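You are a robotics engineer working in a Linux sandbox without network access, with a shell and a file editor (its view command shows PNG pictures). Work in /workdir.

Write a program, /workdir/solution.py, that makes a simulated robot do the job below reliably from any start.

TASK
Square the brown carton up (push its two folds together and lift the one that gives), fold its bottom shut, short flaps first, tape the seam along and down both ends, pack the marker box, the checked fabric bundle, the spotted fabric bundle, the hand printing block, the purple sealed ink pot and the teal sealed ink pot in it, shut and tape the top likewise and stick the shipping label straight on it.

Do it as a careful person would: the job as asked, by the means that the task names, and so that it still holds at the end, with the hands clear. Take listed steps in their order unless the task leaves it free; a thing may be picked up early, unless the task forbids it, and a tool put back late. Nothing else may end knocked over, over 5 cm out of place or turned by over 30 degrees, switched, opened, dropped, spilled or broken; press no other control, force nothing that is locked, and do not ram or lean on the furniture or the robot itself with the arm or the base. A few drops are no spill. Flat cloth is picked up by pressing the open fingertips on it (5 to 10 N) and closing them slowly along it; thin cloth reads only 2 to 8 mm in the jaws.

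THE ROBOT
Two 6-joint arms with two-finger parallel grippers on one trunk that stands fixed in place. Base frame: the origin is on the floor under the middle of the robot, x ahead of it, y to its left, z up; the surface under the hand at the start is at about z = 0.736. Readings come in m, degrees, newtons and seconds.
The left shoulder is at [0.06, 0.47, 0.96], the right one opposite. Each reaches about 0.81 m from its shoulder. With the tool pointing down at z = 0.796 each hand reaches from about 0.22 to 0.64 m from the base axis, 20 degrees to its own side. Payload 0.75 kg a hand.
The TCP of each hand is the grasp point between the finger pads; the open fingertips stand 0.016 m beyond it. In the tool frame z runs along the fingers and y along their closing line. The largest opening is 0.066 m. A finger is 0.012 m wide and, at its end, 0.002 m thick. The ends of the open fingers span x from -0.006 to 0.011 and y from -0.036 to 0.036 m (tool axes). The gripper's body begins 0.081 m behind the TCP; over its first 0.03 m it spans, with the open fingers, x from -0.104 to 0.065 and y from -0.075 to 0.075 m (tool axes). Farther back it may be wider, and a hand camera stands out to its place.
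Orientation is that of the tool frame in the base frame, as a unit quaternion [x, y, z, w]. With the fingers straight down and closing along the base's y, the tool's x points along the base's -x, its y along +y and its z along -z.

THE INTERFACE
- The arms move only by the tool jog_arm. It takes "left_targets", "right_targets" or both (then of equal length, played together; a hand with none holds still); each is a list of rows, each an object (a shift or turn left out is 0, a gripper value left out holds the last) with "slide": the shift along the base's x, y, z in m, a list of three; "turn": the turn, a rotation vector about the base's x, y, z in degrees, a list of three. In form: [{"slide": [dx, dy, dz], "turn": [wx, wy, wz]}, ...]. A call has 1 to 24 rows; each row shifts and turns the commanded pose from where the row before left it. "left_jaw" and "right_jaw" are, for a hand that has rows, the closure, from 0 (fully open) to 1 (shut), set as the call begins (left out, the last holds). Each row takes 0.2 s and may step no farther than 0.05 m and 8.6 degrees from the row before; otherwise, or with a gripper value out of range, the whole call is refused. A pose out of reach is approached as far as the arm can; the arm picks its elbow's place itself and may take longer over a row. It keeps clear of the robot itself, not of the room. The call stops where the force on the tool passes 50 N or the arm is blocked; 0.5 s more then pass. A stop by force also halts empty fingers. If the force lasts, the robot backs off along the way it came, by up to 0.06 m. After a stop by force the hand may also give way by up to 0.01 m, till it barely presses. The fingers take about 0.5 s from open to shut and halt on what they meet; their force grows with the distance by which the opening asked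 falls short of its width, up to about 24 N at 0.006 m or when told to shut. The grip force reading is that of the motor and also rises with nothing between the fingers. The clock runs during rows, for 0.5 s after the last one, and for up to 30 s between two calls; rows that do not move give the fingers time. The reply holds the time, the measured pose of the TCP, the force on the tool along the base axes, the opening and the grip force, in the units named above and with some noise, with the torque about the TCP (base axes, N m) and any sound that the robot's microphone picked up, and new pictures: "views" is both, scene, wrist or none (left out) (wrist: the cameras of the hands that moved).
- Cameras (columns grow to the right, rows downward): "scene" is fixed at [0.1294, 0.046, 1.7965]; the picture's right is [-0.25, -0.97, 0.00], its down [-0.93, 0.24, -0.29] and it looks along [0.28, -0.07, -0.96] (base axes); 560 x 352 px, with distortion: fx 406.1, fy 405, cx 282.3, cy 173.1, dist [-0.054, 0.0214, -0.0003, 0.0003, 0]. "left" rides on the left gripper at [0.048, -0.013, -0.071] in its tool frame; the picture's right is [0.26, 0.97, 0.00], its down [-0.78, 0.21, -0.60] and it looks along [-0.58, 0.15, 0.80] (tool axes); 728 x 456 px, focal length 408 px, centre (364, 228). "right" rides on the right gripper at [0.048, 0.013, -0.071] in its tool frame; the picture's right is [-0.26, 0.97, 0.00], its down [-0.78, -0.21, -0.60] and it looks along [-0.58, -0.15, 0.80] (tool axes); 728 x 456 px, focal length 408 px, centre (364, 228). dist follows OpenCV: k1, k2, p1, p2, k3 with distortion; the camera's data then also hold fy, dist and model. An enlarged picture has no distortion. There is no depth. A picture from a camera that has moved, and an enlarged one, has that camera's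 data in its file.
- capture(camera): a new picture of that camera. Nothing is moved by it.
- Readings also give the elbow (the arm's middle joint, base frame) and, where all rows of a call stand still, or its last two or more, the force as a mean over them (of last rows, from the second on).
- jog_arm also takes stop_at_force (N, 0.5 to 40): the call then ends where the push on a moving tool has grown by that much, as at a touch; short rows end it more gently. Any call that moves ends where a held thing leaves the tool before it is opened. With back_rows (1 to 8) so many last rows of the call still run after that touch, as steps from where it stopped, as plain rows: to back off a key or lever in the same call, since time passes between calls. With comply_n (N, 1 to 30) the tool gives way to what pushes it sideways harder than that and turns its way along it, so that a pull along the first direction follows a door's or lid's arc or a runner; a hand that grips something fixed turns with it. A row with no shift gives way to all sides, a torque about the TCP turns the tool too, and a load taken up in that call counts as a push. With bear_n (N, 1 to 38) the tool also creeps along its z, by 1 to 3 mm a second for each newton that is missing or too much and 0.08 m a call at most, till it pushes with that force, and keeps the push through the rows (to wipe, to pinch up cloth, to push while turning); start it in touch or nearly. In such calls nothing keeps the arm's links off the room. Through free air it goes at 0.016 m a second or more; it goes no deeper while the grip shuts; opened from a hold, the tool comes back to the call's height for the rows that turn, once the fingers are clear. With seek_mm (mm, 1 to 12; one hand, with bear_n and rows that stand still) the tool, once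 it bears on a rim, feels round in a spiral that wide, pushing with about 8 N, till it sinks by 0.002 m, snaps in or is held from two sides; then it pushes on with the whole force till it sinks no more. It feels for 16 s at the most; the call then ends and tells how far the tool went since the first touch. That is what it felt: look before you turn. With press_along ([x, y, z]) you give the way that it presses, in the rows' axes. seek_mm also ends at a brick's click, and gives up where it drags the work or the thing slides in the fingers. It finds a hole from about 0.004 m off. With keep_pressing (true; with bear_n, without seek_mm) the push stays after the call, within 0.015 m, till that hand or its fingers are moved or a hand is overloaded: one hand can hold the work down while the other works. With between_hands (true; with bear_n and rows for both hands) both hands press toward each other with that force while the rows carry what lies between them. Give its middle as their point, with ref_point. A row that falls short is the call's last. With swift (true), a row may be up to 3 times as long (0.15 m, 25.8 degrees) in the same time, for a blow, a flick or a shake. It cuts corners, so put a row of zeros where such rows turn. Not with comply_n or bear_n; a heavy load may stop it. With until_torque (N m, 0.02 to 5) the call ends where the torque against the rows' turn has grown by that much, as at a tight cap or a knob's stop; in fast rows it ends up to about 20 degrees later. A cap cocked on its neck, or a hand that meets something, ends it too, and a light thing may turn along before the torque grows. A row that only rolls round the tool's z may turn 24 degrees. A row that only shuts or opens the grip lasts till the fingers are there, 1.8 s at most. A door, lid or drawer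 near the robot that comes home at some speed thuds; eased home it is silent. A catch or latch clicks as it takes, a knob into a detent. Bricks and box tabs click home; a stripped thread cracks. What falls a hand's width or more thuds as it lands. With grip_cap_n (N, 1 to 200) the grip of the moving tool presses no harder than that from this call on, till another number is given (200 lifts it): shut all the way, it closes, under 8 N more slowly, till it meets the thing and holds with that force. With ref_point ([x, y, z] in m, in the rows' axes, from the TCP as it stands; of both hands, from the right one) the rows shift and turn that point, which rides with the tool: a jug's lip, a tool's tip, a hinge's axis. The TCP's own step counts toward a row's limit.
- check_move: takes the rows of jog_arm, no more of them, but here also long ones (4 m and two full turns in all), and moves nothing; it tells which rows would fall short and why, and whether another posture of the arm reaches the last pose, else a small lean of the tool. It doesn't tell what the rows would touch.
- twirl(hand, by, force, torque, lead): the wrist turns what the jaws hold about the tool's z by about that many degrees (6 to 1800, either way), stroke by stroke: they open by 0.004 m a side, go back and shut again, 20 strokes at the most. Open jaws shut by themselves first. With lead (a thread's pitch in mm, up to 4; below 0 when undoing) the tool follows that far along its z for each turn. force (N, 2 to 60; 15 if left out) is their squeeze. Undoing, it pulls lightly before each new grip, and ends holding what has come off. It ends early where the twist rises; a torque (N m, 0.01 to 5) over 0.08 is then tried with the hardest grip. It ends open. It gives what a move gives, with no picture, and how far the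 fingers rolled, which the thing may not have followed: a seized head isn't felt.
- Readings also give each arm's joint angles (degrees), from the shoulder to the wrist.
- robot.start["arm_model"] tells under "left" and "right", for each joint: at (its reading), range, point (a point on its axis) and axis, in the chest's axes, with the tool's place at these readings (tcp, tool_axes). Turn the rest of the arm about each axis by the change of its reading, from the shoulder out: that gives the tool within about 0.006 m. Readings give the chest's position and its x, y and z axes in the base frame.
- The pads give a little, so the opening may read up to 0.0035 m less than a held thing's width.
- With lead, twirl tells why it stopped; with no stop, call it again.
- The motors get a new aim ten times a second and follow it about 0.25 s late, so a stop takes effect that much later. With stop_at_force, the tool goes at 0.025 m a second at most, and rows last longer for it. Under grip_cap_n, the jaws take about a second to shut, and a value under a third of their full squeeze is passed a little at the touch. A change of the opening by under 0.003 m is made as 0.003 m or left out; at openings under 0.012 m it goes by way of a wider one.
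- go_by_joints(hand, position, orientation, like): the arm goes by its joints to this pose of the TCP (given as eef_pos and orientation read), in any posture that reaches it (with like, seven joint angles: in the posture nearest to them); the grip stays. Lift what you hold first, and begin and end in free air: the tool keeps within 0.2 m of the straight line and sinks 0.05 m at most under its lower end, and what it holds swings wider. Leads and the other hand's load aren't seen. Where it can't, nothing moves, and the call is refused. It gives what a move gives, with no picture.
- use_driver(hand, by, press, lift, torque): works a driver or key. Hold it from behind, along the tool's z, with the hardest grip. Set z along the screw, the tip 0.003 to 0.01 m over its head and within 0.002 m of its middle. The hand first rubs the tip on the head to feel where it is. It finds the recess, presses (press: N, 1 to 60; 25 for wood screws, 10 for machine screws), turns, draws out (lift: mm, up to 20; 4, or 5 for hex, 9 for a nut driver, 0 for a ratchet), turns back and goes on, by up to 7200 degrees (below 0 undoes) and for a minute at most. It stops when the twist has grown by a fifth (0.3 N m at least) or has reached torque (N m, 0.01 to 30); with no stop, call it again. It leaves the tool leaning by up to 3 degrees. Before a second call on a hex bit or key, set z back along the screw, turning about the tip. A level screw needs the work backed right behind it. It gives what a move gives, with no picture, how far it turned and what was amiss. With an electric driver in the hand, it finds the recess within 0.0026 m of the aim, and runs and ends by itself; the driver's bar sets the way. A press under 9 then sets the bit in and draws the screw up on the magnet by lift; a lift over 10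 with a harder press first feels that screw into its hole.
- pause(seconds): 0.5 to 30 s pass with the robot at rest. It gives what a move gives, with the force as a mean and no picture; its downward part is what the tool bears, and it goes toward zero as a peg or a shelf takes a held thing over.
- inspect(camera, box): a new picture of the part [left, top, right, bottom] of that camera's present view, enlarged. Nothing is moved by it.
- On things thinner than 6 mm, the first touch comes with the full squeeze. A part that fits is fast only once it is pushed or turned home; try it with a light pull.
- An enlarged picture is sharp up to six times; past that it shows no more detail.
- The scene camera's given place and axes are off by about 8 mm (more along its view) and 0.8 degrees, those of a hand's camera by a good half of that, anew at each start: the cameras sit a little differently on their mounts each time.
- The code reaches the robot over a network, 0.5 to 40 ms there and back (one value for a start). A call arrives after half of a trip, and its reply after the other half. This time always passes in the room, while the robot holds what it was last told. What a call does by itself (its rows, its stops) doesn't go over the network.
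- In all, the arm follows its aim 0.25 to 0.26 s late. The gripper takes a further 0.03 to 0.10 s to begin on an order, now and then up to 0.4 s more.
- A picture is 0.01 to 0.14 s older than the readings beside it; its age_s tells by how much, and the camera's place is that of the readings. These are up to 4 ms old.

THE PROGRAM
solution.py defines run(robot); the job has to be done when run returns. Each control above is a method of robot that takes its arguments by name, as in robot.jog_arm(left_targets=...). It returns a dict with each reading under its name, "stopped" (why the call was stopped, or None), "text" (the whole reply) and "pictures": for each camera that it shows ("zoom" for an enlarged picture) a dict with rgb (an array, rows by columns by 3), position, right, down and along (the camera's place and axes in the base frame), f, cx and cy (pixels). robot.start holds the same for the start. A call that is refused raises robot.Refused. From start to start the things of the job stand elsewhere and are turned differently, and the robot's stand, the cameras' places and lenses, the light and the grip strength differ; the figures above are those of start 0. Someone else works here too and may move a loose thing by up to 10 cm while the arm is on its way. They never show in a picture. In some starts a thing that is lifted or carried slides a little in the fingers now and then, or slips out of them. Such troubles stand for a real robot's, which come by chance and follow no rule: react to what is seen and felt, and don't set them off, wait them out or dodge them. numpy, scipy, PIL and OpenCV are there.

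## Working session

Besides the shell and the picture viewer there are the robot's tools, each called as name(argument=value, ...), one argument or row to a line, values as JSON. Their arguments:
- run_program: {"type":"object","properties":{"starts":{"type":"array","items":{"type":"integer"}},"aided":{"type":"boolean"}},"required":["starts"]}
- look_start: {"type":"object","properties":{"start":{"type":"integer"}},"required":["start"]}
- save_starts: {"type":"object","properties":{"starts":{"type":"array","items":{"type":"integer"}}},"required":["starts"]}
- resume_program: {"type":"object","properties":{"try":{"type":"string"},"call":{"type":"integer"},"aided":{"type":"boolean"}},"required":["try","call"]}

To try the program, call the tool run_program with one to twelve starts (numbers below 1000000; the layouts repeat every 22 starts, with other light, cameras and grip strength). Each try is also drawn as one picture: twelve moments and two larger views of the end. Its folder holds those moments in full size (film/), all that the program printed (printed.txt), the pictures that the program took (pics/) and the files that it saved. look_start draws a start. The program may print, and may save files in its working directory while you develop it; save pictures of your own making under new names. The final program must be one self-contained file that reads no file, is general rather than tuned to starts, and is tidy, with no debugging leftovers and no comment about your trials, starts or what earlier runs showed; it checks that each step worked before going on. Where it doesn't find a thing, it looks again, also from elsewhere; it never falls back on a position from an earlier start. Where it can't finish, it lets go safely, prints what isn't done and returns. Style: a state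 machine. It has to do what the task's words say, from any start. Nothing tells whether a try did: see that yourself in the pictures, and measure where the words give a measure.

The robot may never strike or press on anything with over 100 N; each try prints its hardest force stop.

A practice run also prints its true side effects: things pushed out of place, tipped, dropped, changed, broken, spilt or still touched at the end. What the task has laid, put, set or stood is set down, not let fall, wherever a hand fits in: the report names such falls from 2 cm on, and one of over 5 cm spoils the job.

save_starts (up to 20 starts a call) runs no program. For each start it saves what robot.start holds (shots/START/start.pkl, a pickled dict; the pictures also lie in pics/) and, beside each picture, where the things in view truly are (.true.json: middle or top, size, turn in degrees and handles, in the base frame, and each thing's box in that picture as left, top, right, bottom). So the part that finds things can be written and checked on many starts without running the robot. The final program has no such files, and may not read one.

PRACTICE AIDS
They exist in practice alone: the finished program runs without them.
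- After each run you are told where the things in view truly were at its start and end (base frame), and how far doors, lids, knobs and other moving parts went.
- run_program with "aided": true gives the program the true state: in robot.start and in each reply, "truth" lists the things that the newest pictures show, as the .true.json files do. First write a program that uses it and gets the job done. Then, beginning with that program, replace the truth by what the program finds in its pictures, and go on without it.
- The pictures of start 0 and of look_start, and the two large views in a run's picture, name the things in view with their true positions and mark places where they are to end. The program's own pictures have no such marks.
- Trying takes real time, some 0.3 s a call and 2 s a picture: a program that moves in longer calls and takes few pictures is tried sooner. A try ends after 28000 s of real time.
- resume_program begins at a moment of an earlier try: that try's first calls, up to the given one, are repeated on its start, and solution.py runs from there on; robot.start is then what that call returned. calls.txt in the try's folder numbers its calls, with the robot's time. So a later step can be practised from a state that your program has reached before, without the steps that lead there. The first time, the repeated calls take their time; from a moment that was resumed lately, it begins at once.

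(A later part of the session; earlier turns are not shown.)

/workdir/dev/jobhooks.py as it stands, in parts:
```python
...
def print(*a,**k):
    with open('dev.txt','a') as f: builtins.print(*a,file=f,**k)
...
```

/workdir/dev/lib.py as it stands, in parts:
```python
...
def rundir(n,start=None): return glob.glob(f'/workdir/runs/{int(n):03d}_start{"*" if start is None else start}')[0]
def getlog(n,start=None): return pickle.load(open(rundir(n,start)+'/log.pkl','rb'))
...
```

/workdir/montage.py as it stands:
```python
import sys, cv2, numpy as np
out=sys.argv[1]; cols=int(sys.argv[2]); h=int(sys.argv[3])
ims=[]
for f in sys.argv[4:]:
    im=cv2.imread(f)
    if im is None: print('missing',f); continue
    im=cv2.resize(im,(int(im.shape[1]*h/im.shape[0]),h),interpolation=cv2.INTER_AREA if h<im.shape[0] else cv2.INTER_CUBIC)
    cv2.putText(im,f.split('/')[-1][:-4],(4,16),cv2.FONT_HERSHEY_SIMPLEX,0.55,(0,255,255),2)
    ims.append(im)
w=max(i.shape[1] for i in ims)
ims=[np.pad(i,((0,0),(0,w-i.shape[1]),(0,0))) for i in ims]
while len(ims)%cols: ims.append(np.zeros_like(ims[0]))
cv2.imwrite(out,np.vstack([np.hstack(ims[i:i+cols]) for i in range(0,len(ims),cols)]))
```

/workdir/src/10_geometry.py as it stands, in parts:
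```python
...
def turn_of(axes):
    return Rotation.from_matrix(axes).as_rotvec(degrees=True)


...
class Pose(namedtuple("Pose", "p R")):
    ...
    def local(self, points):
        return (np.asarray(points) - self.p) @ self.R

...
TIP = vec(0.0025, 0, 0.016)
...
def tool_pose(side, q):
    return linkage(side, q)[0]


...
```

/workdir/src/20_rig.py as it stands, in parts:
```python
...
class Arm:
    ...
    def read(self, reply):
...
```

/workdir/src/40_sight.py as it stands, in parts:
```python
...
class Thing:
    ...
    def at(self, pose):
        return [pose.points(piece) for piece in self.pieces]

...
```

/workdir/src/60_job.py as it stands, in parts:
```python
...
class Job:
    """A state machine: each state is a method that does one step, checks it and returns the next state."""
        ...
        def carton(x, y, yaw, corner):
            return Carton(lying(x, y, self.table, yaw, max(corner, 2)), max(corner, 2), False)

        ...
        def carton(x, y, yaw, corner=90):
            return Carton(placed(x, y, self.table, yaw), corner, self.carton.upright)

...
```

run_program(
  starts=[3,4,9,10,13],
  aided=true,
)

```text
start 3: the program ran to its end; ended at 162 s after 122 calls; force stops 0; side effects: kit carton back bottom is still touched; picture: runs/073_start3/film.png
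truly, at the start (base frame, m): brown carton middle [0.456, 0.062, 0.742], turned -102.0 degrees; marker box middle [0.657, 0.293, 0.751], turned -104.0 degrees; brown carton inside top [0.412, 0.071, 0.829], turned -102.0 degrees; checked fabric bundle middle [0.325, 0.412, 0.757], turned -70.0 degrees; spotted fabric bundle middle [0.51, 0.44, 0.757], turned -100.0 degrees; hand printing block middle [0.497, 0.31, 0.762], turned -96.0 degrees; sealed ink pot middle [0.335, 0.31, 0.761], turned -51.0 degrees; sealed ink pot middle [0.427, 0.311, 0.761], turned -79.0 degrees; shipping label middle [0.462, -0.485, 0.816], turned -81.0 degrees; brown carton back bottom flap middle [0.33, -0.085, 0.752], turned to 0.0 degrees (shut 90.0, open 0.0); brown carton back wall middle [0.421, -0.104, 0.752], turned to 178.0 degrees (shut 90.0, open 0.0); brown carton front bottom flap middle [0.364, 0.081, 0.742], turned to 0.0 degrees (shut 90.0, open 0.0); brown carton left bottom flap middle [0.375, 0.115, 0.749], turned to 0.0 degrees (shut 90.0, open 0.0); brown carton left wall middle [0.463, 0.097, 0.749], turned to 2.0 degrees (shut 90.0, open 0.0); brown carton back top flap middle [0.513, -0.123, 0.752], turned to 0.0 degrees (shut 90.0, open 0.0); brown carton front top flap middle [0.548, 0.043, 0.742], turned to 0.0 degrees (shut 90.0, open 0.0)
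truly, at the end (base frame, m): brown carton middle [0.311, -0.103, 0.877], turned -75.0 degrees; marker box middle [0.657, 0.293, 0.751], turned -104.0 degrees; brown carton inside top [0.395, -0.081, 0.922], turned -75.0 degrees; checked fabric bundle middle [0.325, 0.412, 0.757], turned -70.0 degrees; spotted fabric bundle middle [0.51, 0.44, 0.757], turned -100.0 degrees; hand printing block middle [0.497, 0.31, 0.762], turned -96.0 degrees; sealed ink pot middle [0.335, 0.31, 0.761], turned -51.0 degrees; sealed ink pot middle [0.427, 0.311, 0.761], turned -79.0 degrees; shipping label middle [0.462, -0.485, 0.816], turned -81.0 degrees; brown carton back bottom flap middle [0.483, -0.07, 0.971], turned to -2.7 degrees (shut 90.0, open 0.0); brown carton left bottom flap middle [0.368, 0.019, 0.965], turned to 16.9 degrees (shut 90.0, open 0.0); brown carton right bottom flap middle [0.427, -0.205, 0.967], turned to 0.0 degrees (shut 90.0, open 0.0); brown carton back wall middle [0.481, -0.07, 0.877], turned to 93.9 degrees (shut 90.0, open 0.0); brown carton left wall middle [0.365, 0.031, 0.877], turned to 86.1 degrees (shut 90.0, open 0.0); brown carton right wall middle [0.427, -0.205, 0.877], turned to 86.1 degrees (shut 90.0, open 0.0); brown carton front bottom flap middle [0.31, -0.103, 0.971], turned to -1.0 degrees (shut 90.0, open 0.0)
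truly, parts that move: brown carton back bottom flap turns from 90 (shut) to 0 (open) degrees: 0 at the start, -12 to 0.3 on the way, -2.7 at the end; brown carton back wall turns from 90 (shut) to 0 (open) degrees: 178 at the start, 57.7 to 178 on the way, 93.9 at the end; brown carton front bottom flap turns from 90 (shut) to 0 (open) degrees: 0 at the start, -1 to 0 on the way, -1 at the end; brown carton left bottom flap turns from 90 (shut) to 0 (open) degrees: 0 at the start, 0 to 34 on the way, 16.9 at the end; brown carton left wall turns from 90 (shut) to 0 (open) degrees: 2 at the start, 2 to 122.3 on the way, 86.1 at the end; brown carton back top flap turns from 90 (shut) to 0 (open) degrees: 0 at the start, -0.3 to 1.7 on the way, 1.7 at the end; brown carton front top flap turns from 90 (shut) to 0 (open) degrees: 0 at the start, 0 to 0 on the way, 0 at the end; brown carton right top flap turns from 90 (shut) to 0 (open) degrees: -0 at the start, -0 to 1.3 on the way, 1.2 at the end

start 4: the program ran to its end; ended at 205 s after 152 calls; force stops 0; side effects: kit carton back is still touched; kit carton back bottom is still touched; kit carton right bottom is still touched; kit carton left bottom is still touched; kit carton front bottom is still touched; picture: runs/073_start4/film.png
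truly, at the start (base frame, m): brown carton middle [0.362, 0.085, 0.733], turned -79.0 degrees; marker box middle [0.574, 0.275, 0.741], turned -74.0 degrees; brown carton inside top [0.318, 0.076, 0.82], turned -79.0 degrees; checked fabric bundle middle [0.327, 0.349, 0.747], turned -76.0 degrees; spotted fabric bundle middle [0.5, 0.399, 0.747], turned -63.0 degrees; hand printing block middle [0.457, 0.276, 0.753], turned -64.0 degrees; sealed ink pot middle [0.289, 0.257, 0.752], turned -59.0 degrees; sealed ink pot middle [0.383, 0.287, 0.752], turned -81.0 degrees; shipping label middle [0.523, -0.508, 0.807], turned -67.0 degrees; brown carton back wall middle [0.396, -0.082, 0.743], turned to 178.0 degrees (shut 90.0, open 0.0); brown carton back bottom flap middle [0.304, -0.1, 0.743], turned to 0.0 degrees (shut 90.0, open 0.0); brown carton back top flap middle [0.488, -0.063, 0.743], turned to 0.0 degrees (shut 90.0, open 0.0); brown carton front bottom flap middle [0.27, 0.066, 0.733], turned to 0.0 degrees (shut 90.0, open 0.0); brown carton left wall middle [0.355, 0.119, 0.74], turned to 2.0 degrees (shut 90.0, open 0.0); brown carton left bottom flap middle [0.267, 0.101, 0.74], turned to 0.0 degrees (shut 90.0, open 0.0); brown carton front top flap middle [0.454, 0.103, 0.733], turned to 0.0 degrees (shut 90.0, open 0.0)
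truly, at the end (base frame, m): brown carton middle [0.376, -0.126, 0.859], turned -36.0 degrees; marker box middle [0.574, 0.275, 0.741], turned -74.0 degrees; brown carton inside top [0.42, -0.065, 0.921], turned -36.0 degrees; checked fabric bundle middle [0.327, 0.349, 0.747], turned -76.0 degrees; spotted fabric bundle middle [0.5, 0.399, 0.747], turned -63.0 degrees; hand printing block middle [0.457, 0.276, 0.753], turned -64.0 degrees; sealed ink pot middle [0.289, 0.257, 0.752], turned -59.0 degrees; sealed ink pot middle [0.383, 0.287, 0.752], turned -81.0 degrees; shipping label middle [0.523, -0.508, 0.807], turned -67.0 degrees; brown carton right bottom flap middle [0.49, -0.125, 0.955], turned to 42.2 degrees (shut 90.0, open 0.0); brown carton right wall middle [0.524, -0.128, 0.878], turned to 90.0 degrees (shut 90.0, open 0.0); brown carton back bottom flap middle [0.462, -0.007, 0.988], turned to 3.3 degrees (shut 90.0, open 0.0); brown carton left bottom flap middle [0.355, -0.02, 0.927], turned to 84.5 degrees (shut 90.0, open 0.0); brown carton back wall middle [0.475, 0.012, 0.897], turned to 90.0 degrees (shut 90.0, open 0.0); brown carton left wall middle [0.327, 0.015, 0.878], turned to 90.0 degrees (shut 90.0, open 0.0); brown carton front bottom flap middle [0.365, -0.141, 0.951], turned to 2.5 degrees (shut 90.0, open 0.0)
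truly, parts that move: brown carton back wall turns from 90 (shut) to 0 (open) degrees: 178 at the start, 58.1 to 178 on the way, 90 at the end; brown carton back bottom flap turns from 90 (shut) to 0 (open) degrees: 0 at the start, -12.4 to 3.3 on the way, 3.3 at the end; brown carton back top flap turns from 90 (shut) to 0 (open) degrees: 0 at the start, -0.5 to 0.6 on the way, 0.5 at the end; brown carton front bottom flap turns from 90 (shut) to 0 (open) degrees: 0 at the start, -6.1 to 2.5 on the way, 2.5 at the end; brown carton left wall turns from 90 (shut) to 0 (open) degrees: 2 at the start, 2 to 121.9 on the way, 90 at the end; brown carton left bottom flap turns from 90 (shut) to 0 (open) degrees: 0 at the start, 0 to 90.3 on the way, 84.5 at the end; brown carton front top flap turns from 90 (shut) to 0 (open) degrees: 0 at the start, 0 to 0 on the way, -0 at the end; brown carton left top flap turns from 90 (shut) to 0 (open) degrees: 0 at the start, -1.3 to 0.1 on the way, -1.3 at the end

start 9: the program ran to its end; ended at 204 s after 152 calls; force stops 1, the hardest at 50 N; side effects: kit carton back bottom is still touched; kit carton left bottom is still touched; kit carton front bottom is still touched; picture: runs/073_start9/film.png
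truly, at the start (base frame, m): brown carton middle [0.428, 0.06, 0.734], turned -74.0 degrees; marker box middle [0.641, 0.184, 0.742], turned -106.0 degrees; brown carton inside top [0.385, 0.047, 0.821], turned -74.0 degrees; checked fabric bundle middle [0.391, 0.367, 0.748], turned -77.0 degrees; spotted fabric bundle middle [0.526, 0.357, 0.748], turned -89.0 degrees; hand printing block middle [0.56, 0.285, 0.754], turned -92.0 degrees; sealed ink pot middle [0.359, 0.244, 0.753], turned -59.0 degrees; sealed ink pot middle [0.433, 0.259, 0.753], turned -68.0 degrees; shipping label middle [0.428, -0.524, 0.807], turned -76.0 degrees; brown carton back bottom flap middle [0.386, -0.129, 0.744], turned to 0.0 degrees (shut 90.0, open 0.0); brown carton front bottom flap middle [0.338, 0.034, 0.734], turned to 0.0 degrees (shut 90.0, open 0.0); brown carton left bottom flap middle [0.332, 0.068, 0.741], turned to 0.0 degrees (shut 90.0, open 0.0); brown carton back wall middle [0.476, -0.103, 0.744], turned to 178.0 degrees (shut 90.0, open 0.0); brown carton left wall middle [0.418, 0.094, 0.741], turned to 2.0 degrees (shut 90.0, open 0.0); brown carton back top flap middle [0.566, -0.076, 0.744], turned to 0.0 degrees (shut 90.0, open 0.0); brown carton front top flap middle [0.518, 0.087, 0.734], turned to 0.0 degrees (shut 90.0, open 0.0)
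truly, at the end (base frame, m): brown carton middle [0.349, -0.114, 0.868], turned -39.0 degrees; marker box middle [0.641, 0.184, 0.742], turned -106.0 degrees; brown carton inside top [0.403, -0.047, 0.914], turned -39.0 degrees; checked fabric bundle middle [0.391, 0.367, 0.748], turned -77.0 degrees; spotted fabric bundle middle [0.526, 0.357, 0.748], turned -89.0 degrees; hand printing block middle [0.56, 0.285, 0.754], turned -92.0 degrees; sealed ink pot middle [0.359, 0.244, 0.753], turned -59.0 degrees; sealed ink pot middle [0.433, 0.259, 0.753], turned -68.0 degrees; shipping label middle [0.428, -0.524, 0.807], turned -76.0 degrees; brown carton right bottom flap middle [0.476, -0.106, 0.947], turned to 44.1 degrees (shut 90.0, open 0.0); brown carton back bottom flap middle [0.459, 0.016, 0.965], turned to 1.9 degrees (shut 90.0, open 0.0); brown carton left bottom flap middle [0.342, 0.0, 0.923], turned to 81.8 degrees (shut 90.0, open 0.0); brown carton right wall middle [0.5, -0.124, 0.87], turned to 88.5 degrees (shut 90.0, open 0.0); brown carton back wall middle [0.461, 0.019, 0.871], turned to 91.5 degrees (shut 90.0, open 0.0); brown carton left wall middle [0.31, 0.029, 0.87], turned to 88.5 degrees (shut 90.0, open 0.0); brown carton front bottom flap middle [0.35, -0.113, 0.962], turned to 4.5 degrees (shut 90.0, open 0.0)
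truly, parts that move: brown carton back bottom flap turns from 90 (shut) to 0 (open) degrees: 0 at the start, -12.8 to 1.9 on the way, 1.9 at the end; brown carton front bottom flap turns from 90 (shut) to 0 (open) degrees: 0 at the start, -2 to 4.9 on the way, 4.5 at the end; brown carton left bottom flap turns from 90 (shut) to 0 (open) degrees: 0 at the start, 0 to 89.1 on the way, 81.8 at the end; brown carton back wall turns from 90 (shut) to 0 (open) degrees: 178 at the start, 57.3 to 178 on the way, 91.5 at the end; brown carton left wall turns from 90 (shut) to 0 (open) degrees: 2 at the start, 2 to 122.7 on the way, 88.5 at the end; brown carton back top flap turns from 90 (shut) to 0 (open) degrees: 0 at the start, -0.1 to 2.4 on the way, 1.2 at the end; brown carton front top flap turns from 90 (shut) to 0 (open) degrees: 0 at the start, 0 to 0 on the way, 0 at the end; brown carton left top flap turns from 90 (shut) to 0 (open) degrees: 0 at the start, -1.1 to 0.1 on the way, -1.1 at the end

start 10: the program ran to its end; ended at 204 s after 153 calls; force stops 1, the hardest at 50 N; side effects: kit carton back is still touched; kit carton back bottom is still touched; kit carton right bottom is still touched; kit carton left bottom is still touched; picture: runs/073_start10/film.png
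truly, at the start (base frame, m): brown carton middle [0.443, 0.031, 0.739], turned -107.0 degrees; marker box middle [0.637, 0.218, 0.747], turned -102.0 degrees; brown carton inside top [0.4, 0.044, 0.826], turned -107.0 degrees; checked fabric bundle middle [0.402, 0.354, 0.753], turned -82.0 degrees; spotted fabric bundle middle [0.523, 0.313, 0.753], turned -118.0 degrees; hand printing block middle [0.521, 0.216, 0.759], turned -76.0 degrees; sealed ink pot middle [0.352, 0.238, 0.758], turned -95.0 degrees; sealed ink pot middle [0.438, 0.216, 0.758], turned -79.0 degrees; shipping label middle [0.402, -0.558, 0.812], turned -87.0 degrees; brown carton back bottom flap middle [0.304, -0.105, 0.749], turned to 0.0 degrees (shut 90.0, open 0.0); brown carton back wall middle [0.394, -0.132, 0.749], turned to 178.0 degrees (shut 90.0, open 0.0); brown carton front bottom flap middle [0.353, 0.058, 0.739], turned to 0.0 degrees (shut 90.0, open 0.0); brown carton back top flap middle [0.484, -0.159, 0.749], turned to 0.0 degrees (shut 90.0, open 0.0); brown carton left bottom flap middle [0.367, 0.09, 0.746], turned to 0.0 degrees (shut 90.0, open 0.0); brown carton left wall middle [0.453, 0.064, 0.746], turned to 2.0 degrees (shut 90.0, open 0.0); brown carton front top flap middle [0.533, 0.004, 0.739], turned to 0.0 degrees (shut 90.0, open 0.0)
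truly, at the end (base frame, m): brown carton middle [0.387, -0.114, 0.865], turned -30.0 degrees; marker box middle [0.637, 0.218, 0.747], turned -102.0 degrees; brown carton inside top [0.423, -0.051, 0.929], turned -30.0 degrees; checked fabric bundle middle [0.402, 0.354, 0.753], turned -82.0 degrees; spotted fabric bundle middle [0.523, 0.313, 0.753], turned -118.0 degrees; hand printing block middle [0.521, 0.216, 0.759], turned -76.0 degrees; sealed ink pot middle [0.352, 0.238, 0.758], turned -95.0 degrees; sealed ink pot middle [0.438, 0.216, 0.758], turned -79.0 degrees; shipping label middle [0.402, -0.558, 0.812], turned -87.0 degrees; brown carton right bottom flap middle [0.504, -0.106, 0.963], turned to 41.4 degrees (shut 90.0, open 0.0); brown carton right wall middle [0.538, -0.105, 0.886], turned to 87.3 degrees (shut 90.0, open 0.0); brown carton left bottom flap middle [0.356, -0.016, 0.937], turned to 81.6 degrees (shut 90.0, open 0.0); brown carton back bottom flap middle [0.466, 0.007, 0.998], turned to 0.8 degrees (shut 90.0, open 0.0); brown carton back wall middle [0.478, 0.027, 0.907], turned to 92.7 degrees (shut 90.0, open 0.0); brown carton left wall middle [0.327, 0.018, 0.886], turned to 87.3 degrees (shut 90.0, open 0.0); brown carton front bottom flap middle [0.373, -0.136, 0.955], turned to -4.4 degrees (shut 90.0, open 0.0)
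truly, parts that move: brown carton back bottom flap turns from 90 (shut) to 0 (open) degrees: 0 at the start, -13.9 to 0.8 on the way, 0.8 at the end; brown carton back wall turns from 90 (shut) to 0 (open) degrees: 178 at the start, 55 to 178 on the way, 92.7 at the end; brown carton front bottom flap turns from 90 (shut) to 0 (open) degrees: 0 at the start, -9.1 to 0 on the way, -4.4 at the end; brown carton back top flap turns from 90 (shut) to 0 (open) degrees: 0 at the start, -0.5 to 1 on the way, 1 at the end; brown carton left bottom flap turns from 90 (shut) to 0 (open) degrees: 0 at the start, 0 to 95.6 on the way, 81.6 at the end; brown carton left wall turns from 90 (shut) to 0 (open) degrees: 2 at the start, 2 to 125 on the way, 87.3 at the end; brown carton front top flap turns from 90 (shut) to 0 (open) degrees: 0 at the start, 0 to 0 on the way, 0 at the end; brown carton right top flap turns from 90 (shut) to 0 (open) degrees: -0 at the start, -0 to 1.4 on the way, 1.3 at the end

start 13: the program ran to its end; ended at 196 s after 150 calls; force stops 0; side effects: kit carton back is still touched; kit carton back bottom is still touched; kit carton right bottom is still touched; kit carton left bottom is still touched; kit carton front bottom is still touched; kit carton does not stay where it was left; picture: runs/073_start13/film.png
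truly, at the start (base frame, m): brown carton middle [0.461, 0.088, 0.744], turned -82.0 degrees; marker box middle [0.685, 0.385, 0.752], turned -125.0 degrees; brown carton inside top [0.417, 0.082, 0.831], turned -82.0 degrees; checked fabric bundle middle [0.4, 0.452, 0.758], turned -44.0 degrees; spotted fabric bundle middle [0.533, 0.433, 0.758], turned -87.0 degrees; hand printing block middle [0.588, 0.298, 0.764], turned -86.0 degrees; sealed ink pot middle [0.398, 0.33, 0.763], turned -79.0 degrees; sealed ink pot middle [0.473, 0.328, 0.763], turned -64.0 degrees; shipping label middle [0.616, -0.44, 0.817], turned -111.0 degrees; brown carton back bottom flap middle [0.393, -0.094, 0.754], turned to 0.0 degrees (shut 90.0, open 0.0); brown carton front bottom flap middle [0.369, 0.074, 0.744], turned to 0.0 degrees (shut 90.0, open 0.0); brown carton left bottom flap middle [0.367, 0.11, 0.751], turned to 0.0 degrees (shut 90.0, open 0.0); brown carton left wall middle [0.456, 0.123, 0.751], turned to 2.0 degrees (shut 90.0, open 0.0); brown carton back wall middle [0.486, -0.08, 0.754], turned to 178.0 degrees (shut 90.0, open 0.0); brown carton left top flap middle [0.545, 0.136, 0.751], turned to 0.0 degrees (shut 90.0, open 0.0); brown carton front top flap middle [0.554, 0.102, 0.744], turned to 0.0 degrees (shut 90.0, open 0.0)
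truly, at the end (base frame, m): brown carton middle [0.401, -0.162, 0.861], turned -38.0 degrees; marker box middle [0.685, 0.385, 0.752], turned -125.0 degrees; brown carton inside top [0.443, -0.103, 0.927], turned -38.0 degrees; checked fabric bundle middle [0.4, 0.452, 0.758], turned -44.0 degrees; spotted fabric bundle middle [0.533, 0.433, 0.758], turned -87.0 degrees; hand printing block middle [0.588, 0.298, 0.764], turned -86.0 degrees; sealed ink pot middle [0.398, 0.33, 0.763], turned -79.0 degrees; sealed ink pot middle [0.473, 0.328, 0.763], turned -64.0 degrees; shipping label middle [0.616, -0.44, 0.817], turned -111.0 degrees; brown carton right bottom flap middle [0.512, -0.167, 0.963], turned to 45.2 degrees (shut 90.0, open 0.0); brown carton right wall middle [0.551, -0.174, 0.89], turned to 86.6 degrees (shut 90.0, open 0.0); brown carton back bottom flap middle [0.491, -0.052, 0.998], turned to 0.0 degrees (shut 90.0, open 0.0); brown carton left bottom flap middle [0.381, -0.061, 0.933], turned to 78.9 degrees (shut 90.0, open 0.0); brown carton back wall middle [0.51, -0.035, 0.908], turned to 93.3 degrees (shut 90.0, open 0.0); brown carton left wall middle [0.36, -0.023, 0.878], turned to 86.6 degrees (shut 90.0, open 0.0); brown carton front bottom flap middle [0.379, -0.182, 0.949], turned to -6.4 degrees (shut 90.0, open 0.0)
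truly, parts that move: brown carton back bottom flap turns from 90 (shut) to 0 (open) degrees: 0 at the start, -12.9 to 0 on the way, 0 at the end; brown carton front bottom flap turns from 90 (shut) to 0 (open) degrees: 0 at the start, -10.7 to 0 on the way, -6.4 at the end; brown carton left bottom flap turns from 90 (shut) to 0 (open) degrees: 0 at the start, 0 to 85.8 on the way, 78.9 at the end; brown carton left wall turns from 90 (shut) to 0 (open) degrees: 2 at the start, 2 to 122 on the way, 86.6 at the end; brown carton back wall turns from 90 (shut) to 0 (open) degrees: 178 at the start, 58 to 178 on the way, 93.3 at the end; brown carton left top flap turns from 90 (shut) to 0 (open) degrees: 0 at the start, -1.3 to 0.1 on the way, -1.3 at the end; brown carton front top flap turns from 90 (shut) to 0 (open) degrees: 0 at the start, 0 to 0 on the way, 0 at the end; brown carton back top flap turns from 90 (shut) to 0 (open) degrees: 0 at the start, -0.9 to 0.8 on the way, -0.8 at the end
```

```bash
cd /workdir; cat > dev/last.sh <<'EOF'
#!/bin/bash
cd /workdir; n=$(ls runs | sort | tail -1 | cut -d_ -f1); for d in runs/${n}_*; do echo "--- $d"; grep -v '^ *$' $d/dev.txt | sed 's/  */ /g' | tail -${1:-1000}; done
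EOF
chmod +x dev/last.sh; dev/last.sh
```

```text
--- runs/073_start10
== 0 get_ready t=0 k=1.25
 card 0.96 table 0.011 42 seen [ 0.547 -0.095] -17 th 2/None err [-1. -4. -1.] -0.4 t0 
== 43 take_stock t=66 k=1.25
== 60 line_up t=66 k=1.25
 card 0.96 table 0.010 61 seen [ 0.546 -0.095] -17 th 2/None err [-1. -5. -1.] -0.3 t0 
 table seen 0.7366 felt 0.7374 0.7369 edge 0.255 -5
along -5.551115123125783e-17 span 0.4113934281177736
== 75 square_up t=94 k=1.25
2 0 0.4; 5 0 0.6; 7 0 0.8; 10 0 1.0; 14 0 2.5; 18 0 5.0; 22 0 7.3; span 0.20388456806340327
 card 0.96 table 0.012 98 seen [ 0.584 -0.039] 1 th 37/None err [-1. -5. -0.] -0.2 t0 
== 99 stand_up t=125 k=1.25
 card 0.90 table 0.021 114 seen [ 0.393 -0.064] 13 th 65/64 err [ 1. -2. -2.] -0.8 t90 bb-3
 bb-3
== 115 hold_square t=150 k=1.25
 card 0.91 table 0.018 125 seen [ 0.39 -0.094] 12 th 86/86 err [ 1. -1. -1.] -1.2 t90 bb-3 lb49
 bb-3 lb49
== 126 fold_left t=166 k=1.20
 lb79
== 136 carry_over t=178 k=1.20
 card 0.91 table 0.026 140 seen [ 0.416 -0.053] 51 th 88/87 err [-0. -1. -1.] -1.2 t90 lb79
 lb79
== 141 fold_right t=187 k=1.20
 rb42 lb80 fb-4
== 150 fold_front t=199 k=1.70
152 STOPPED stopped in row 9 (left hand): the force on the tool passed its limit at 50 N (the readings are from 
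fold_front: stopped in row 9 (left hand): the force on the tool passed its limit at 50 N (the readings are from after the stop); the commanded pose is now the measured one
 rb41 lb82 fb-4
end 153
--- runs/073_start13
== 0 get_ready t=0 k=1.25
 card 0.98 table 0.007 42 seen [0.612 0.027] 9 th 2/None err [ 3. 2. -6.] 0.9 t0 
== 43 take_stock t=66 k=1.25
== 60 line_up t=66 k=1.25
 card 0.97 table 0.013 61 seen [0.611 0.029] 9 th 2/None err [2. 2. 2.] 1.3 t0 
 table seen 0.7445 felt 0.7428 0.7424 edge 0.355 7
along -5.551115123125783e-17 span 0.40832888247100946
== 76 square_up t=93 k=1.25
2 0 0.0; 5 0 0.1; 7 0 0.5; 10 0 1.3; 14 0 3.2; 18 0 5.6; 22 0 8.3; span 0.20902276445446133
 card 0.97 table 0.006 97 seen [0.585 0.006] 2 th 38/None err [1. 0. 0.] 0.7 t0 
== 98 stand_up t=121 k=1.25
 card 0.83 table 0.027 111 seen [ 0.417 -0.075] 14 th 62/62 err [6. 1. 1.] 0.5 t90 bb-3
 bb-3
== 112 hold_square t=144 k=1.25
 card 0.83 table 0.033 122 seen [ 0.418 -0.108] 14 th 84/85 err [7. 4. 5.] 1.5 t88 bb-4 lb44
 bb-4 lb44
== 123 fold_left t=159 k=1.70
 lb76 bb-3
== 133 carry_over t=172 k=1.70
 card 0.91 table 0.041 137 seen [ 0.447 -0.093] 46 th 87/87 err [ 5. 1. -0.] 1.9 t89 lb76 bb-3
 lb76 bb-3
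== 138 fold_right t=179 k=1.70
 rb45 lb76 fb-5
== 147 fold_front t=191 k=1.70
fold_front: the left hand does not hold the flap
 rb45 lb79 fb-6
end 150
--- runs/073_start3
== 0 get_ready t=0 k=1.25
 card 0.95 table 0.008 42 seen [ 0.573 -0.05 ] -12 th 2/None err [ 2. -1. -4.] 0.0 t0 
== 43 take_stock t=66 k=1.25
== 60 line_up t=66 k=1.25
 card 0.95 table 0.012 61 seen [ 0.572 -0.051] -12 th 2/None err [ 2. -1. 1.] -0.4 t0 
 table seen 0.7408 felt 0.7400 0.7418 edge 0.276 4
along -5.551115123125783e-17 span 0.40729737813621003
== 76 square_up t=94 k=1.25
2 0 0.0; 5 0 0.3; 7 0 0.9; 10 0 1.1; 14 0 3.2; 18 0 5.6; 22 0 8.3; span 0.206061391230885
 card 0.94 table 0.017 97 seen [0.589 0.033] 0 th 38/None err [ 2. -1. 1.] -0.9 t0 
== 98 stand_up t=123 k=1.25
 card 0.90 table 0.024 110 seen [ 0.399 -0.061] 13 th 63/64 err [ 4. 2. -9.] -2.5 t93 
== 111 hold_square t=146 k=1.25
 card 0.82 table 0.091 121 seen [ 0.398 -0.087] 14 th 86/86 err [ 2. 1. -0.] -1.0 t90 bb-3 lb17
hold_square: the carton is not as it should be
 bb-3 lb17
end 122
--- runs/073_start4
== 0 get_ready t=0 k=1.25
 card 0.96 table 0.020 42 seen [0.506 0.03 ] 12 th 2/None err [-7. 0. 5.] 0.9 t0 
== 43 take_stock t=65 k=1.25
== 60 line_up t=65 k=1.25
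 card 0.97 table 0.015 61 seen [0.506 0.029] 12 th 2/None err [-6. -0. -0.] 0.6 t0 
 table seen 0.7309 felt 0.7300 0.7299 edge 0.249 6
along 0.019999999999999934 span 0.40794453653674584
== 76 square_up t=95 k=1.25
2 0 0.3; 5 0 0.6; 7 0 0.7; 10 0 1.8; 14 0 3.1; 18 0 4.9; 22 0 7.5; span 0.20765750524015436
 card 0.97 table 0.020 99 seen [0.588 0.009] 1 th 37/None err [-4. -1. -1.] -0.2 t0 
== 100 stand_up t=126 k=1.25
 card 0.90 table 0.018 113 seen [ 0.39 -0.036] 14 th 63/63 err [-0. -1. -2.] -0.2 t90 bb-3
 bb-3
== 114 hold_square t=149 k=1.25
 card 0.91 table 0.010 124 seen [ 0.39 -0.071] 13 th 86/86 err [-1. 0. -2.] -0.2 t90 bb-3 lb47
 bb-3 lb47
== 125 fold_left t=164 k=1.23
 lb77
== 135 carry_over t=177 k=1.23
 card 0.87 table 0.021 139 seen [ 0.414 -0.055] 52 th 88/87 err [-0. -4. -3.] 1.4 t89 lb77 fb-3
 lb77 fb-4
== 140 fold_right t=187 k=1.23
 rb42 lb77 fb-6
== 149 fold_front t=199 k=1.70
fold_front: the left hand does not hold the flap
 rb42 bb3 lb84
end 152
--- runs/073_start9
== 0 get_ready t=0 k=1.25
 card 0.97 table 0.012 42 seen [0.577 0.012] 16 th 2/None err [-6. -5. 4.] 0.4 t0 
== 43 take_stock t=66 k=1.25
== 60 line_up t=66 k=1.25
 card 0.97 table 0.010 61 seen [0.577 0.012] 16 th 2/None err [-5. -5. 1.] 0.3 t0 
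 table seen 0.7330 felt 0.7321 0.7359 edge 0.283 2
along -0.060000000000000026 span 0.4015361462228141
== 76 square_up t=95 k=1.25
2 0 0.4; 5 0 0.7; 7 0 1.0; 10 0 1.6; 14 0 3.0; 18 0 5.5; 22 0 8.0; span 0.20451518604650645
 card 0.96 table 0.015 97 seen [ 0.589 -0.004] 0 th 37/None err [-4. -5. 2.] -0.5 t0 
== 98 stand_up t=124 k=1.25
 card 0.88 table 0.046 113 seen [ 0.404 -0.061] 12 th 63/64 err [-1. 4. -7.] -2.7 t93 
== 114 hold_square t=149 k=1.25
 card 0.87 table 0.037 124 seen [ 0.407 -0.098] 12 th 87/88 err [-4. -0. -1.] -1.0 t90 bb-3 lb43
 bb-3 lb43
== 125 fold_left t=165 k=1.06
 lb80
== 135 carry_over t=177 k=1.06
 card 0.89 table 0.043 139 seen [ 0.408 -0.045] 49 th 88/88 err [-4. -1. 1.] -1.2 t89 lb80
 lb80
== 140 fold_right t=186 k=1.06
 rb44 lb80
== 149 fold_front t=199 k=1.70
151 STOPPED stopped in row 10 (left hand): the force on the tool passed its limit at 50 N (the readings are from
fold_front: stopped in row 10 (left hand): the force on the tool passed its limit at 50 N (the readings are from after the stop); the commanded pose is now the measured one
 rb44 lb82 fb4
end 152
```

```bash
cd /workdir; cat > dev/tr.py <<'EOF'
exec(open('/workdir/dev/lib.py').read())
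class U(pickle.Unpickler):
    def persistent_load(s,n): return globals().get(n)
def state(run,st,key):
    n,name,d=U(open(f'{rundir(run,st)}/state_{key}.pkl','rb')).load(); j=Job.__new__(Job); j.__dict__.update(d); j.n=n; return j
def trace(run,st,key,count,hands='lr',skip=0,frame=None):
    j=state(run,st,key); S=frame or j.carton.pose; L=[e for e in getlog(run,st) if j.n+skip<e['n']<=j.n+skip+count]
    for e in L:
        if 'q' not in e or e['name'] in('inspect','capture'): continue
        s=f"{e['n']}"
        for n,side in (('left',1),('right',-1)):
            if n[0] not in hands: continue
            P,G=tool_pose(side,e['q'][n]),tool_pose(side,e['goal'][n]); i=lambda v:' '.join(str(int(round(x))) for x in v)
            s+=f" | {n[0]} tip {i(S.local(P.at(*TIP))*1000)} e {i((P.at(*TIP)-G.at(*TIP))@S.R*1000)} rot {i(turn_of(P.R@G.R.T)@S.R)} push {i(e['push'][n]@S.R)} F {i(-np.array(e['r'][n+'_ft_force'])@S.R)} op {e['r'][n+'_opening']*1000:.1f}"
        print(s,e['r'].get('heard') or '')
if __name__=='__main__' and len(sys.argv)>1:
    a=sys.argv; trace(int(a[1]),int(a[2]),a[3],int(a[4]),*(a[5:6] or ['lr']),*map(int,a[6:7]))
EOF
python3 dev/tr.py 73 9 fold_right 12; python3 dev/tr.py 73 3 hold_square 10;  python3 dev/tr.py 73 13 hold_square 10; python3 dev/tr.py 73 4 hold_square 10; python3 montage.py tmp/m.png 3 380 runs/073_start9/s*{carry_over,fold_right}.png runs/073_start4/s*fold_right.png
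```

```text
141 | l tip 85 70 190 e 3 1 0 rot 0 0 0 push 0 0 -5 F -1 -1 -4 op 2.7 | r tip -52 -167 275 e -1 -1 2 rot 0 0 0 push 0 0 0 F 10 -6 0 op 0.0 
142 | l tip 85 70 190 e 4 1 0 rot 0 0 0 push 0 0 -5 F -1 0 -4 op 2.7 | r tip -2 -130 244 e -2 -1 1 rot 0 0 0 push 0 0 0 F -14 9 3 op 0.0 
143 | l tip 86 71 190 e 5 1 -1 rot 0 0 1 push 0 -4 0 F -1 -6 1 op 2.7 | r tip -1 -111 242 e -2 -2 0 rot 0 0 0 push 0 4 -1 F -12 12 0 op 0.0 
144 | l tip 87 71 190 e 5 1 0 rot 0 0 1 push 0 -5 0 F -1 -4 0 op 2.7 | r tip -1 -101 237 e -2 -6 -1 rot 0 0 0 push 0 5 -3 F -9 12 2 op 0.0 
145 | l tip 87 71 190 e 5 1 0 rot 0 0 1 push 0 -5 0 F -2 -6 2 op 2.7 | r tip -2 -87 227 e -3 -5 -3 rot 0 0 0 push 0 5 -5 F -10 12 0 op 0.0 
146 | l tip 88 70 190 e 6 1 0 rot 0 0 1 push 0 -3 0 F -2 -4 1 op 2.7 | r tip 0 -83 222 e -2 -11 2 rot 1 0 -2 push 0 3 -6 F -5 10 -12 op 0.0 
147 | l tip 89 70 190 e 8 0 0 rot 0 0 1 push 0 -2 0 F -2 -5 2 op 2.7 | r tip 2 -84 222 e 0 -20 15 rot 2 1 -3 push 0 2 -8 F -6 13 -26 op 0.0 
148 | l tip 92 70 190 e 11 0 0 rot 0 0 1 push 0 0 0 F -4 -2 1 op 2.7 | r tip 6 -87 223 e 4 -27 31 rot 4 0 -5 push 0 0 -8 F -5 13 -37 op 0.0 
150 | l tip 85 72 197 e 4 2 9 rot -2 5 5 push 0 0 -6 F -13 -34 -20 op 14.6 | r tip 5 -89 222 e 3 -29 30 rot 4 1 -6 push 0 0 -8 F 2 11 -36 op 0.0 
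151 | l tip 87 74 203 e 7 5 16 rot -3 11 6 push 0 0 -6 F -1 -9 -8 op 38.6 | r tip 3 -88 222 e 1 -28 30 rot 5 1 -6 push 0 0 -8 F 6 -1 -4 op 0.0 
112 | l tip 104 162 309 e -1 1 -1 rot 0 0 0 push 0 0 0 F 9 -8 3 op 50.1 | r tip 85 -72 235 e 1 -4 7 rot 0 -1 0 push 0 0 0 F -18 -4 -5 op 2.6 
113 | l tip 27 91 241 e 2 2 1 rot 0 0 0 push 0 0 0 F 7 -11 0 op 50.1 | r tip 85 -72 235 e 2 -4 6 rot 0 -1 0 push 0 0 0 F 11 5 2 op 2.6 
114 | l tip 26 75 241 e 1 1 1 rot 0 0 1 push 0 -5 -1 F 7 -14 -1 op 50.1 | r tip 86 -72 235 e 3 -4 6 rot 0 -1 -1 push 0 5 0 F -12 3 -8 op 2.6 
115 | l tip 27 62 235 e 2 2 -1 rot 0 0 1 push 0 -6 -3 F 8 -18 -3 op 49.7 | r tip 88 -74 234 e 4 -6 6 rot 0 0 -2 push 0 6 0 F 2 9 2 op 2.9 
116 | l tip 34 49 233 e 9 3 5 rot 0 0 1 push 0 -6 -5 F 7 -22 -9 op 49.4 | r tip 92 -84 234 e 8 -15 5 rot 0 0 -3 push 0 6 0 F 5 12 4 op 2.9 
117 | l tip 37 41 230 e 12 4 11 rot -1 -1 1 push 0 -6 -8 F 9 -26 -16 op 48.9 | r tip 94 -87 233 e 10 -19 4 rot 0 0 -4 push 0 6 0 F 15 15 7 op 3.2 
118 | l tip 39 36 228 e 15 6 20 rot -2 -1 1 push 0 -3 -9 F 11 -28 -23 op 48.8 | r tip 96 -91 232 e 12 -23 4 rot 0 0 -4 push 0 3 0 F -2 9 2 op 3.2 
119 | l tip 42 30 226 e 17 5 30 rot -3 -2 1 push 0 -1 -9 F 13 -31 -26 op 48.6 | r tip 98 -96 232 e 14 -28 3 rot 0 0 -5 push 0 1 0 F 7 9 4 op 3.4 
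120 | l tip 22 108 246 e -3 0 0 rot 0 0 0 push 0 0 0 F -7 11 2 op 50.1 | r tip 83 -68 233 e 0 0 4 rot 0 -1 0 push 0 0 0 F 2 -1 0 op 2.6 
113 | l tip 102 161 310 e -3 1 0 rot 0 0 0 push 0 0 0 F 8 -8 3 op 49.9 | r tip 78 -78 235 e 0 1 8 rot 1 -1 0 push 0 0 0 F -20 -2 -6 op 2.3 
114 | l tip 26 90 241 e 2 1 1 rot 0 0 0 push 0 0 0 F 7 -12 0 op 49.9 | r tip 78 -79 235 e 0 0 7 rot 0 -1 1 push 0 0 0 F -9 0 -4 op 2.7 
115 | l tip 23 72 239 e -1 -1 -1 rot 0 0 0 push 0 -5 -1 F 7 -16 1 op 49.9 | r tip 78 -79 234 e 1 0 6 rot 0 -1 0 push 0 5 0 F -2 5 -1 op 2.7 
116 | l tip 24 60 233 e 0 1 -2 rot 0 0 0 push 0 -5 -3 F 6 -16 0 op 49.9 | r tip 78 -79 234 e 1 0 6 rot 0 -1 0 push 0 5 0 F -3 4 -2 op 2.7 
117 | l tip 29 49 228 e 5 3 0 rot 0 0 1 push 0 -5 -4 F 5 -19 -5 op 49.9 | r tip 79 -82 233 e 2 -3 5 rot 0 0 -1 push 0 5 0 F -7 5 -3 op 2.3 
118 | l tip 37 40 227 e 12 4 9 rot -1 -1 1 push 0 -4 -6 F 5 -19 -13 op 49.5 | r tip 83 -91 233 e 5 -11 6 rot 0 0 -2 push 0 4 0 F 0 7 -1 op 2.3 
119 | l tip 42 33 227 e 17 4 18 rot -2 -2 1 push 0 -3 -9 F 7 -24 -20 op 49.5 | r tip 85 -96 233 e 7 -17 6 rot 0 0 -3 push 0 3 0 F 6 7 2 op 2.3 
120 | l tip 31 25 195 e 7 0 -1 rot 0 -2 -1 push 0 -1 -9 F 2 -7 -12 op 49.9 | r tip 83 -93 233 e 5 -14 5 rot 0 0 -2 push 0 1 0 F -2 4 -2 op 2.7 
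121 | l tip 23 105 245 e -1 -2 -1 rot 0 0 0 push 0 0 0 F -7 13 2 op 49.9 | r tip 78 -80 233 e 1 -1 6 rot 0 -1 0 push 0 0 0 F -3 0 -4 op 2.3 
115 | l tip 108 160 311 e 2 -1 1 rot 0 0 0 push 0 0 0 F 8 -6 1 op 49.9 | r tip 79 -80 230 e 0 3 3 rot 0 0 0 push 0 0 0 F -20 -6 -3 op 2.3 
116 | l tip 28 91 240 e 4 2 0 rot 0 0 0 push 0 0 0 F 5 -10 0 op 49.9 | r tip 80 -81 231 e 0 2 3 rot 0 0 0 push 0 0 0 F -18 -4 -6 op 2.3 
117 | l tip 25 74 240 e 0 -1 0 rot 0 0 0 push 0 -5 -1 F 6 -12 -1 op 49.9 | r tip 80 -81 231 e 1 2 3 rot 0 0 0 push 0 5 0 F -17 -1 -7 op 2.5 
118 | l tip 28 60 233 e 3 0 -3 rot 0 0 1 push 0 -5 -3 F 5 -13 -2 op 49.9 | r tip 77 -82 231 e -2 1 3 rot 0 0 -1 push 0 5 0 F 17 10 5 op 2.5 
119 | l tip 33 47 229 e 8 1 1 rot 0 0 1 push 0 -5 -4 F 4 -15 -5 op 49.9 | r tip 81 -90 231 e 2 -7 3 rot 0 1 -1 push 0 5 0 F 3 8 1 op 2.3 
120 | l tip 30 38 218 e 6 1 -1 rot 0 0 1 push 0 -4 -6 F 4 -11 -7 op 49.9 | r tip 82 -91 231 e 3 -8 3 rot 0 1 -2 push 0 4 0 F -2 6 0 op 2.5 
121 | l tip 29 30 205 e 4 0 -3 rot 0 -1 0 push 0 -3 -8 F 4 -10 -9 op 49.9 | r tip 82 -91 231 e 3 -8 3 rot 0 1 -2 push 0 3 0 F 1 3 1 op 2.5 
122 | l tip 26 25 192 e 1 0 -5 rot 0 -1 -1 push 0 -1 -7 F 2 -5 -7 op 49.9 | r tip 82 -91 231 e 3 -8 3 rot 0 0 -2 push 0 1 0 F -7 0 0 op 2.5 
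123 | l tip 25 107 244 e 0 -1 -2 rot 0 0 0 push 0 0 0 F -8 10 1 op 49.9 | r tip 79 -83 232 e 0 -1 4 rot 0 0 0 push 0 0 0 F 10 3 3 op 2.3 
```

View /workdir/tmp/m.png

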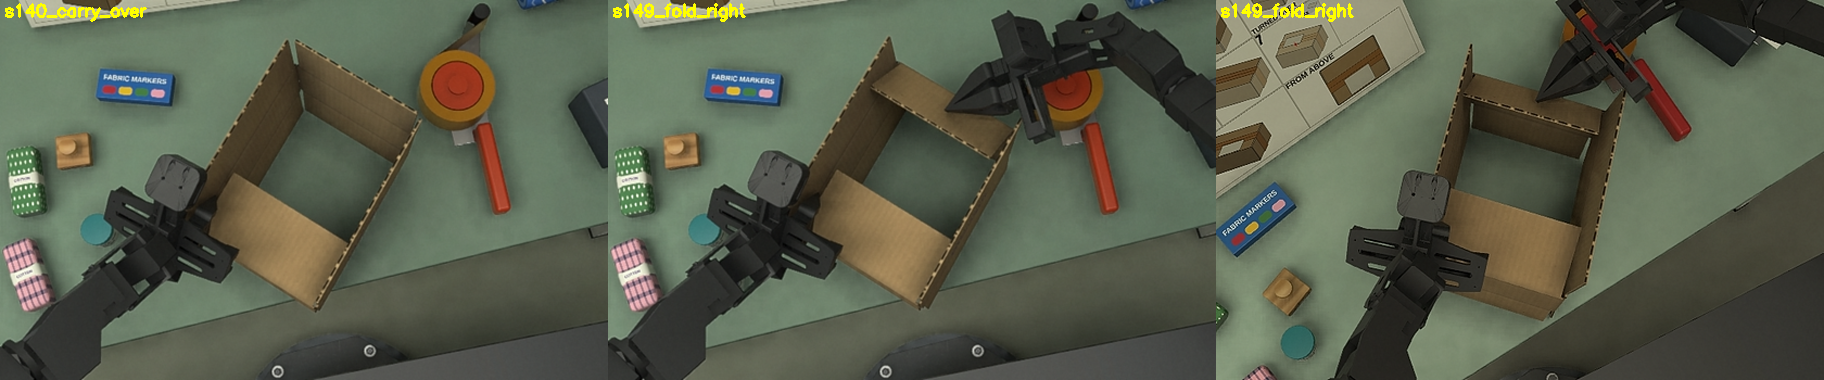

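```bash
cd /workdir; ls -t dev/*.py | head -40 | tr '\n' ' '; grep -ln "0.057" dev/*.py runs/0[3-6]*/solution.py | tr '\n' ' '; echo; grep -n -B8 -A22 "0.057" $(grep -ln "0.057" dev/[fbse]*.py | tail -1) | cut -c1-220 | head -70
```

```text
dev/tr.py dev/dry.py dev/lib.py dev/jobhooks.py dev/q3.py dev/q2.py dev/q1.py dev/fine.py dev/ed.py dev/p1.py dev/lay.py dev/l2.py dev/l1.py dev/m1.py dev/t5.py dev/t4.py dev/c2.py dev/t0.py dev/t3.py dev/t.py dev/t2.py dev/col.py dev/hooks.py dev/t1.py dev/f0.py dev/f3.py dev/f2.py dev/f1.py dev/forces.py dev/b7.py dev/b6.py dev/b5.py dev/b4.py dev/b3.py dev/b0.py dev/b2.py dev/b1.py dev/u2.py dev/u1.py dev/arg.py dev/f1.py runs/045_start0/solution.py runs/046_start0/solution.py runs/047_start0/solution.py 
1-
2-def main(robot):
3-    rig=Rig(robot); restore(rig,46,93); L,R=rig.arms; table=0.736; H=WALL+FLAP
4-    S=Pose(vec(0.385,-0.11,table),rot(UP,13)); STR[0]=1.3; S=S.moved(S.R@vec(0.008,0,0))
5-    def see(tag,name=None):
6-        snap(rig,name or str(tag),S.p+UP*0.2,0.2); cstat(tag); T=true_tube(table)[0]; print('    box',np.round(S.local(T.p)*1000)[:2],round(bearing(T.R[:,0])-bearing(S.R[:,0])))
7-    lf,rf,bf,ff=flaps(S,H)
8:    sl=Stroke(L,lf,0.057,0.034,lambda p:rot(lf.out(p),10)@pitched(lf.inward,46))
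9-    bend(rig,[sl],(56,70,84),None,R); see('first')
10-    R.relax(); L.relax(); rig.move({L:[sl.pose(60),sl.pose(30),sl.pose(10)],R:[R.goal]*3},speed=0.06); rig.settle(R); see('off')
11-    S,th=true_tube(table); lf,rf,bf,ff=flaps(S,H); lf=Flap(end_frames(S,th)[0],H,-Y); rf=Flap(end_frames(S,th)[1],H,Y)
12-    sl=Stroke(L,lf,0.052,HW+BOARD/2-0.026,lambda p:pitched(-S.R@Y,52),y=-0.026)
13-    rig.move({L:[L.goal.moved(S.R@Y*0.03),sl.pose(0,0.015)]},jaws={L:0.24}); rig.move({L:[sl.pose(15),sl.pose(35)]},speed=0.06)
14-    k=STR[0]; STR[0]=0.7; bend(rig,[sl],(55,72,88),None,R); STR[0]=k
15-    R.relax(); L.relax(-UP*3); rig.hold(L,R); see('again')
16-    rig.grip({L:1}); show(rig,'pinch',L); see('pinch')
17-    rig.grip({R:0.3}); rig.move({R:[R.goal.moved(S.R@vec(0,-0.035,0.06)),R.goal.moved(S.R@vec(-0.03,-0.1,0.07))]},speed=0.08)
18-    sr=Stroke(R,rf,0.068,0.025,lambda p:pitched(S.R@Y,55))
19-    P=sr.pose(0,0.02); rig.swing({R:P.moved(UP*0.05)},jaws={R:1}); rig.move({R:[P,sr.pose(0,0.003)]},speed=0.08)
20-    bend(rig,[sr],(15,30,45),None,L); see('second')
21-    bend(rig,[sr],(60,75,89),None,L); L.relax(); rig.hold(L); see('both'); P=L.goal
22-    for a in (42,):
23-        rig.move({L:[P.swung(bf.hinge,bf.axis,b) for b in (a/2,a)]},speed=0.04); see(a); show(rig,'lev',L)
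24-    wsnap(rig,'r',R)
```

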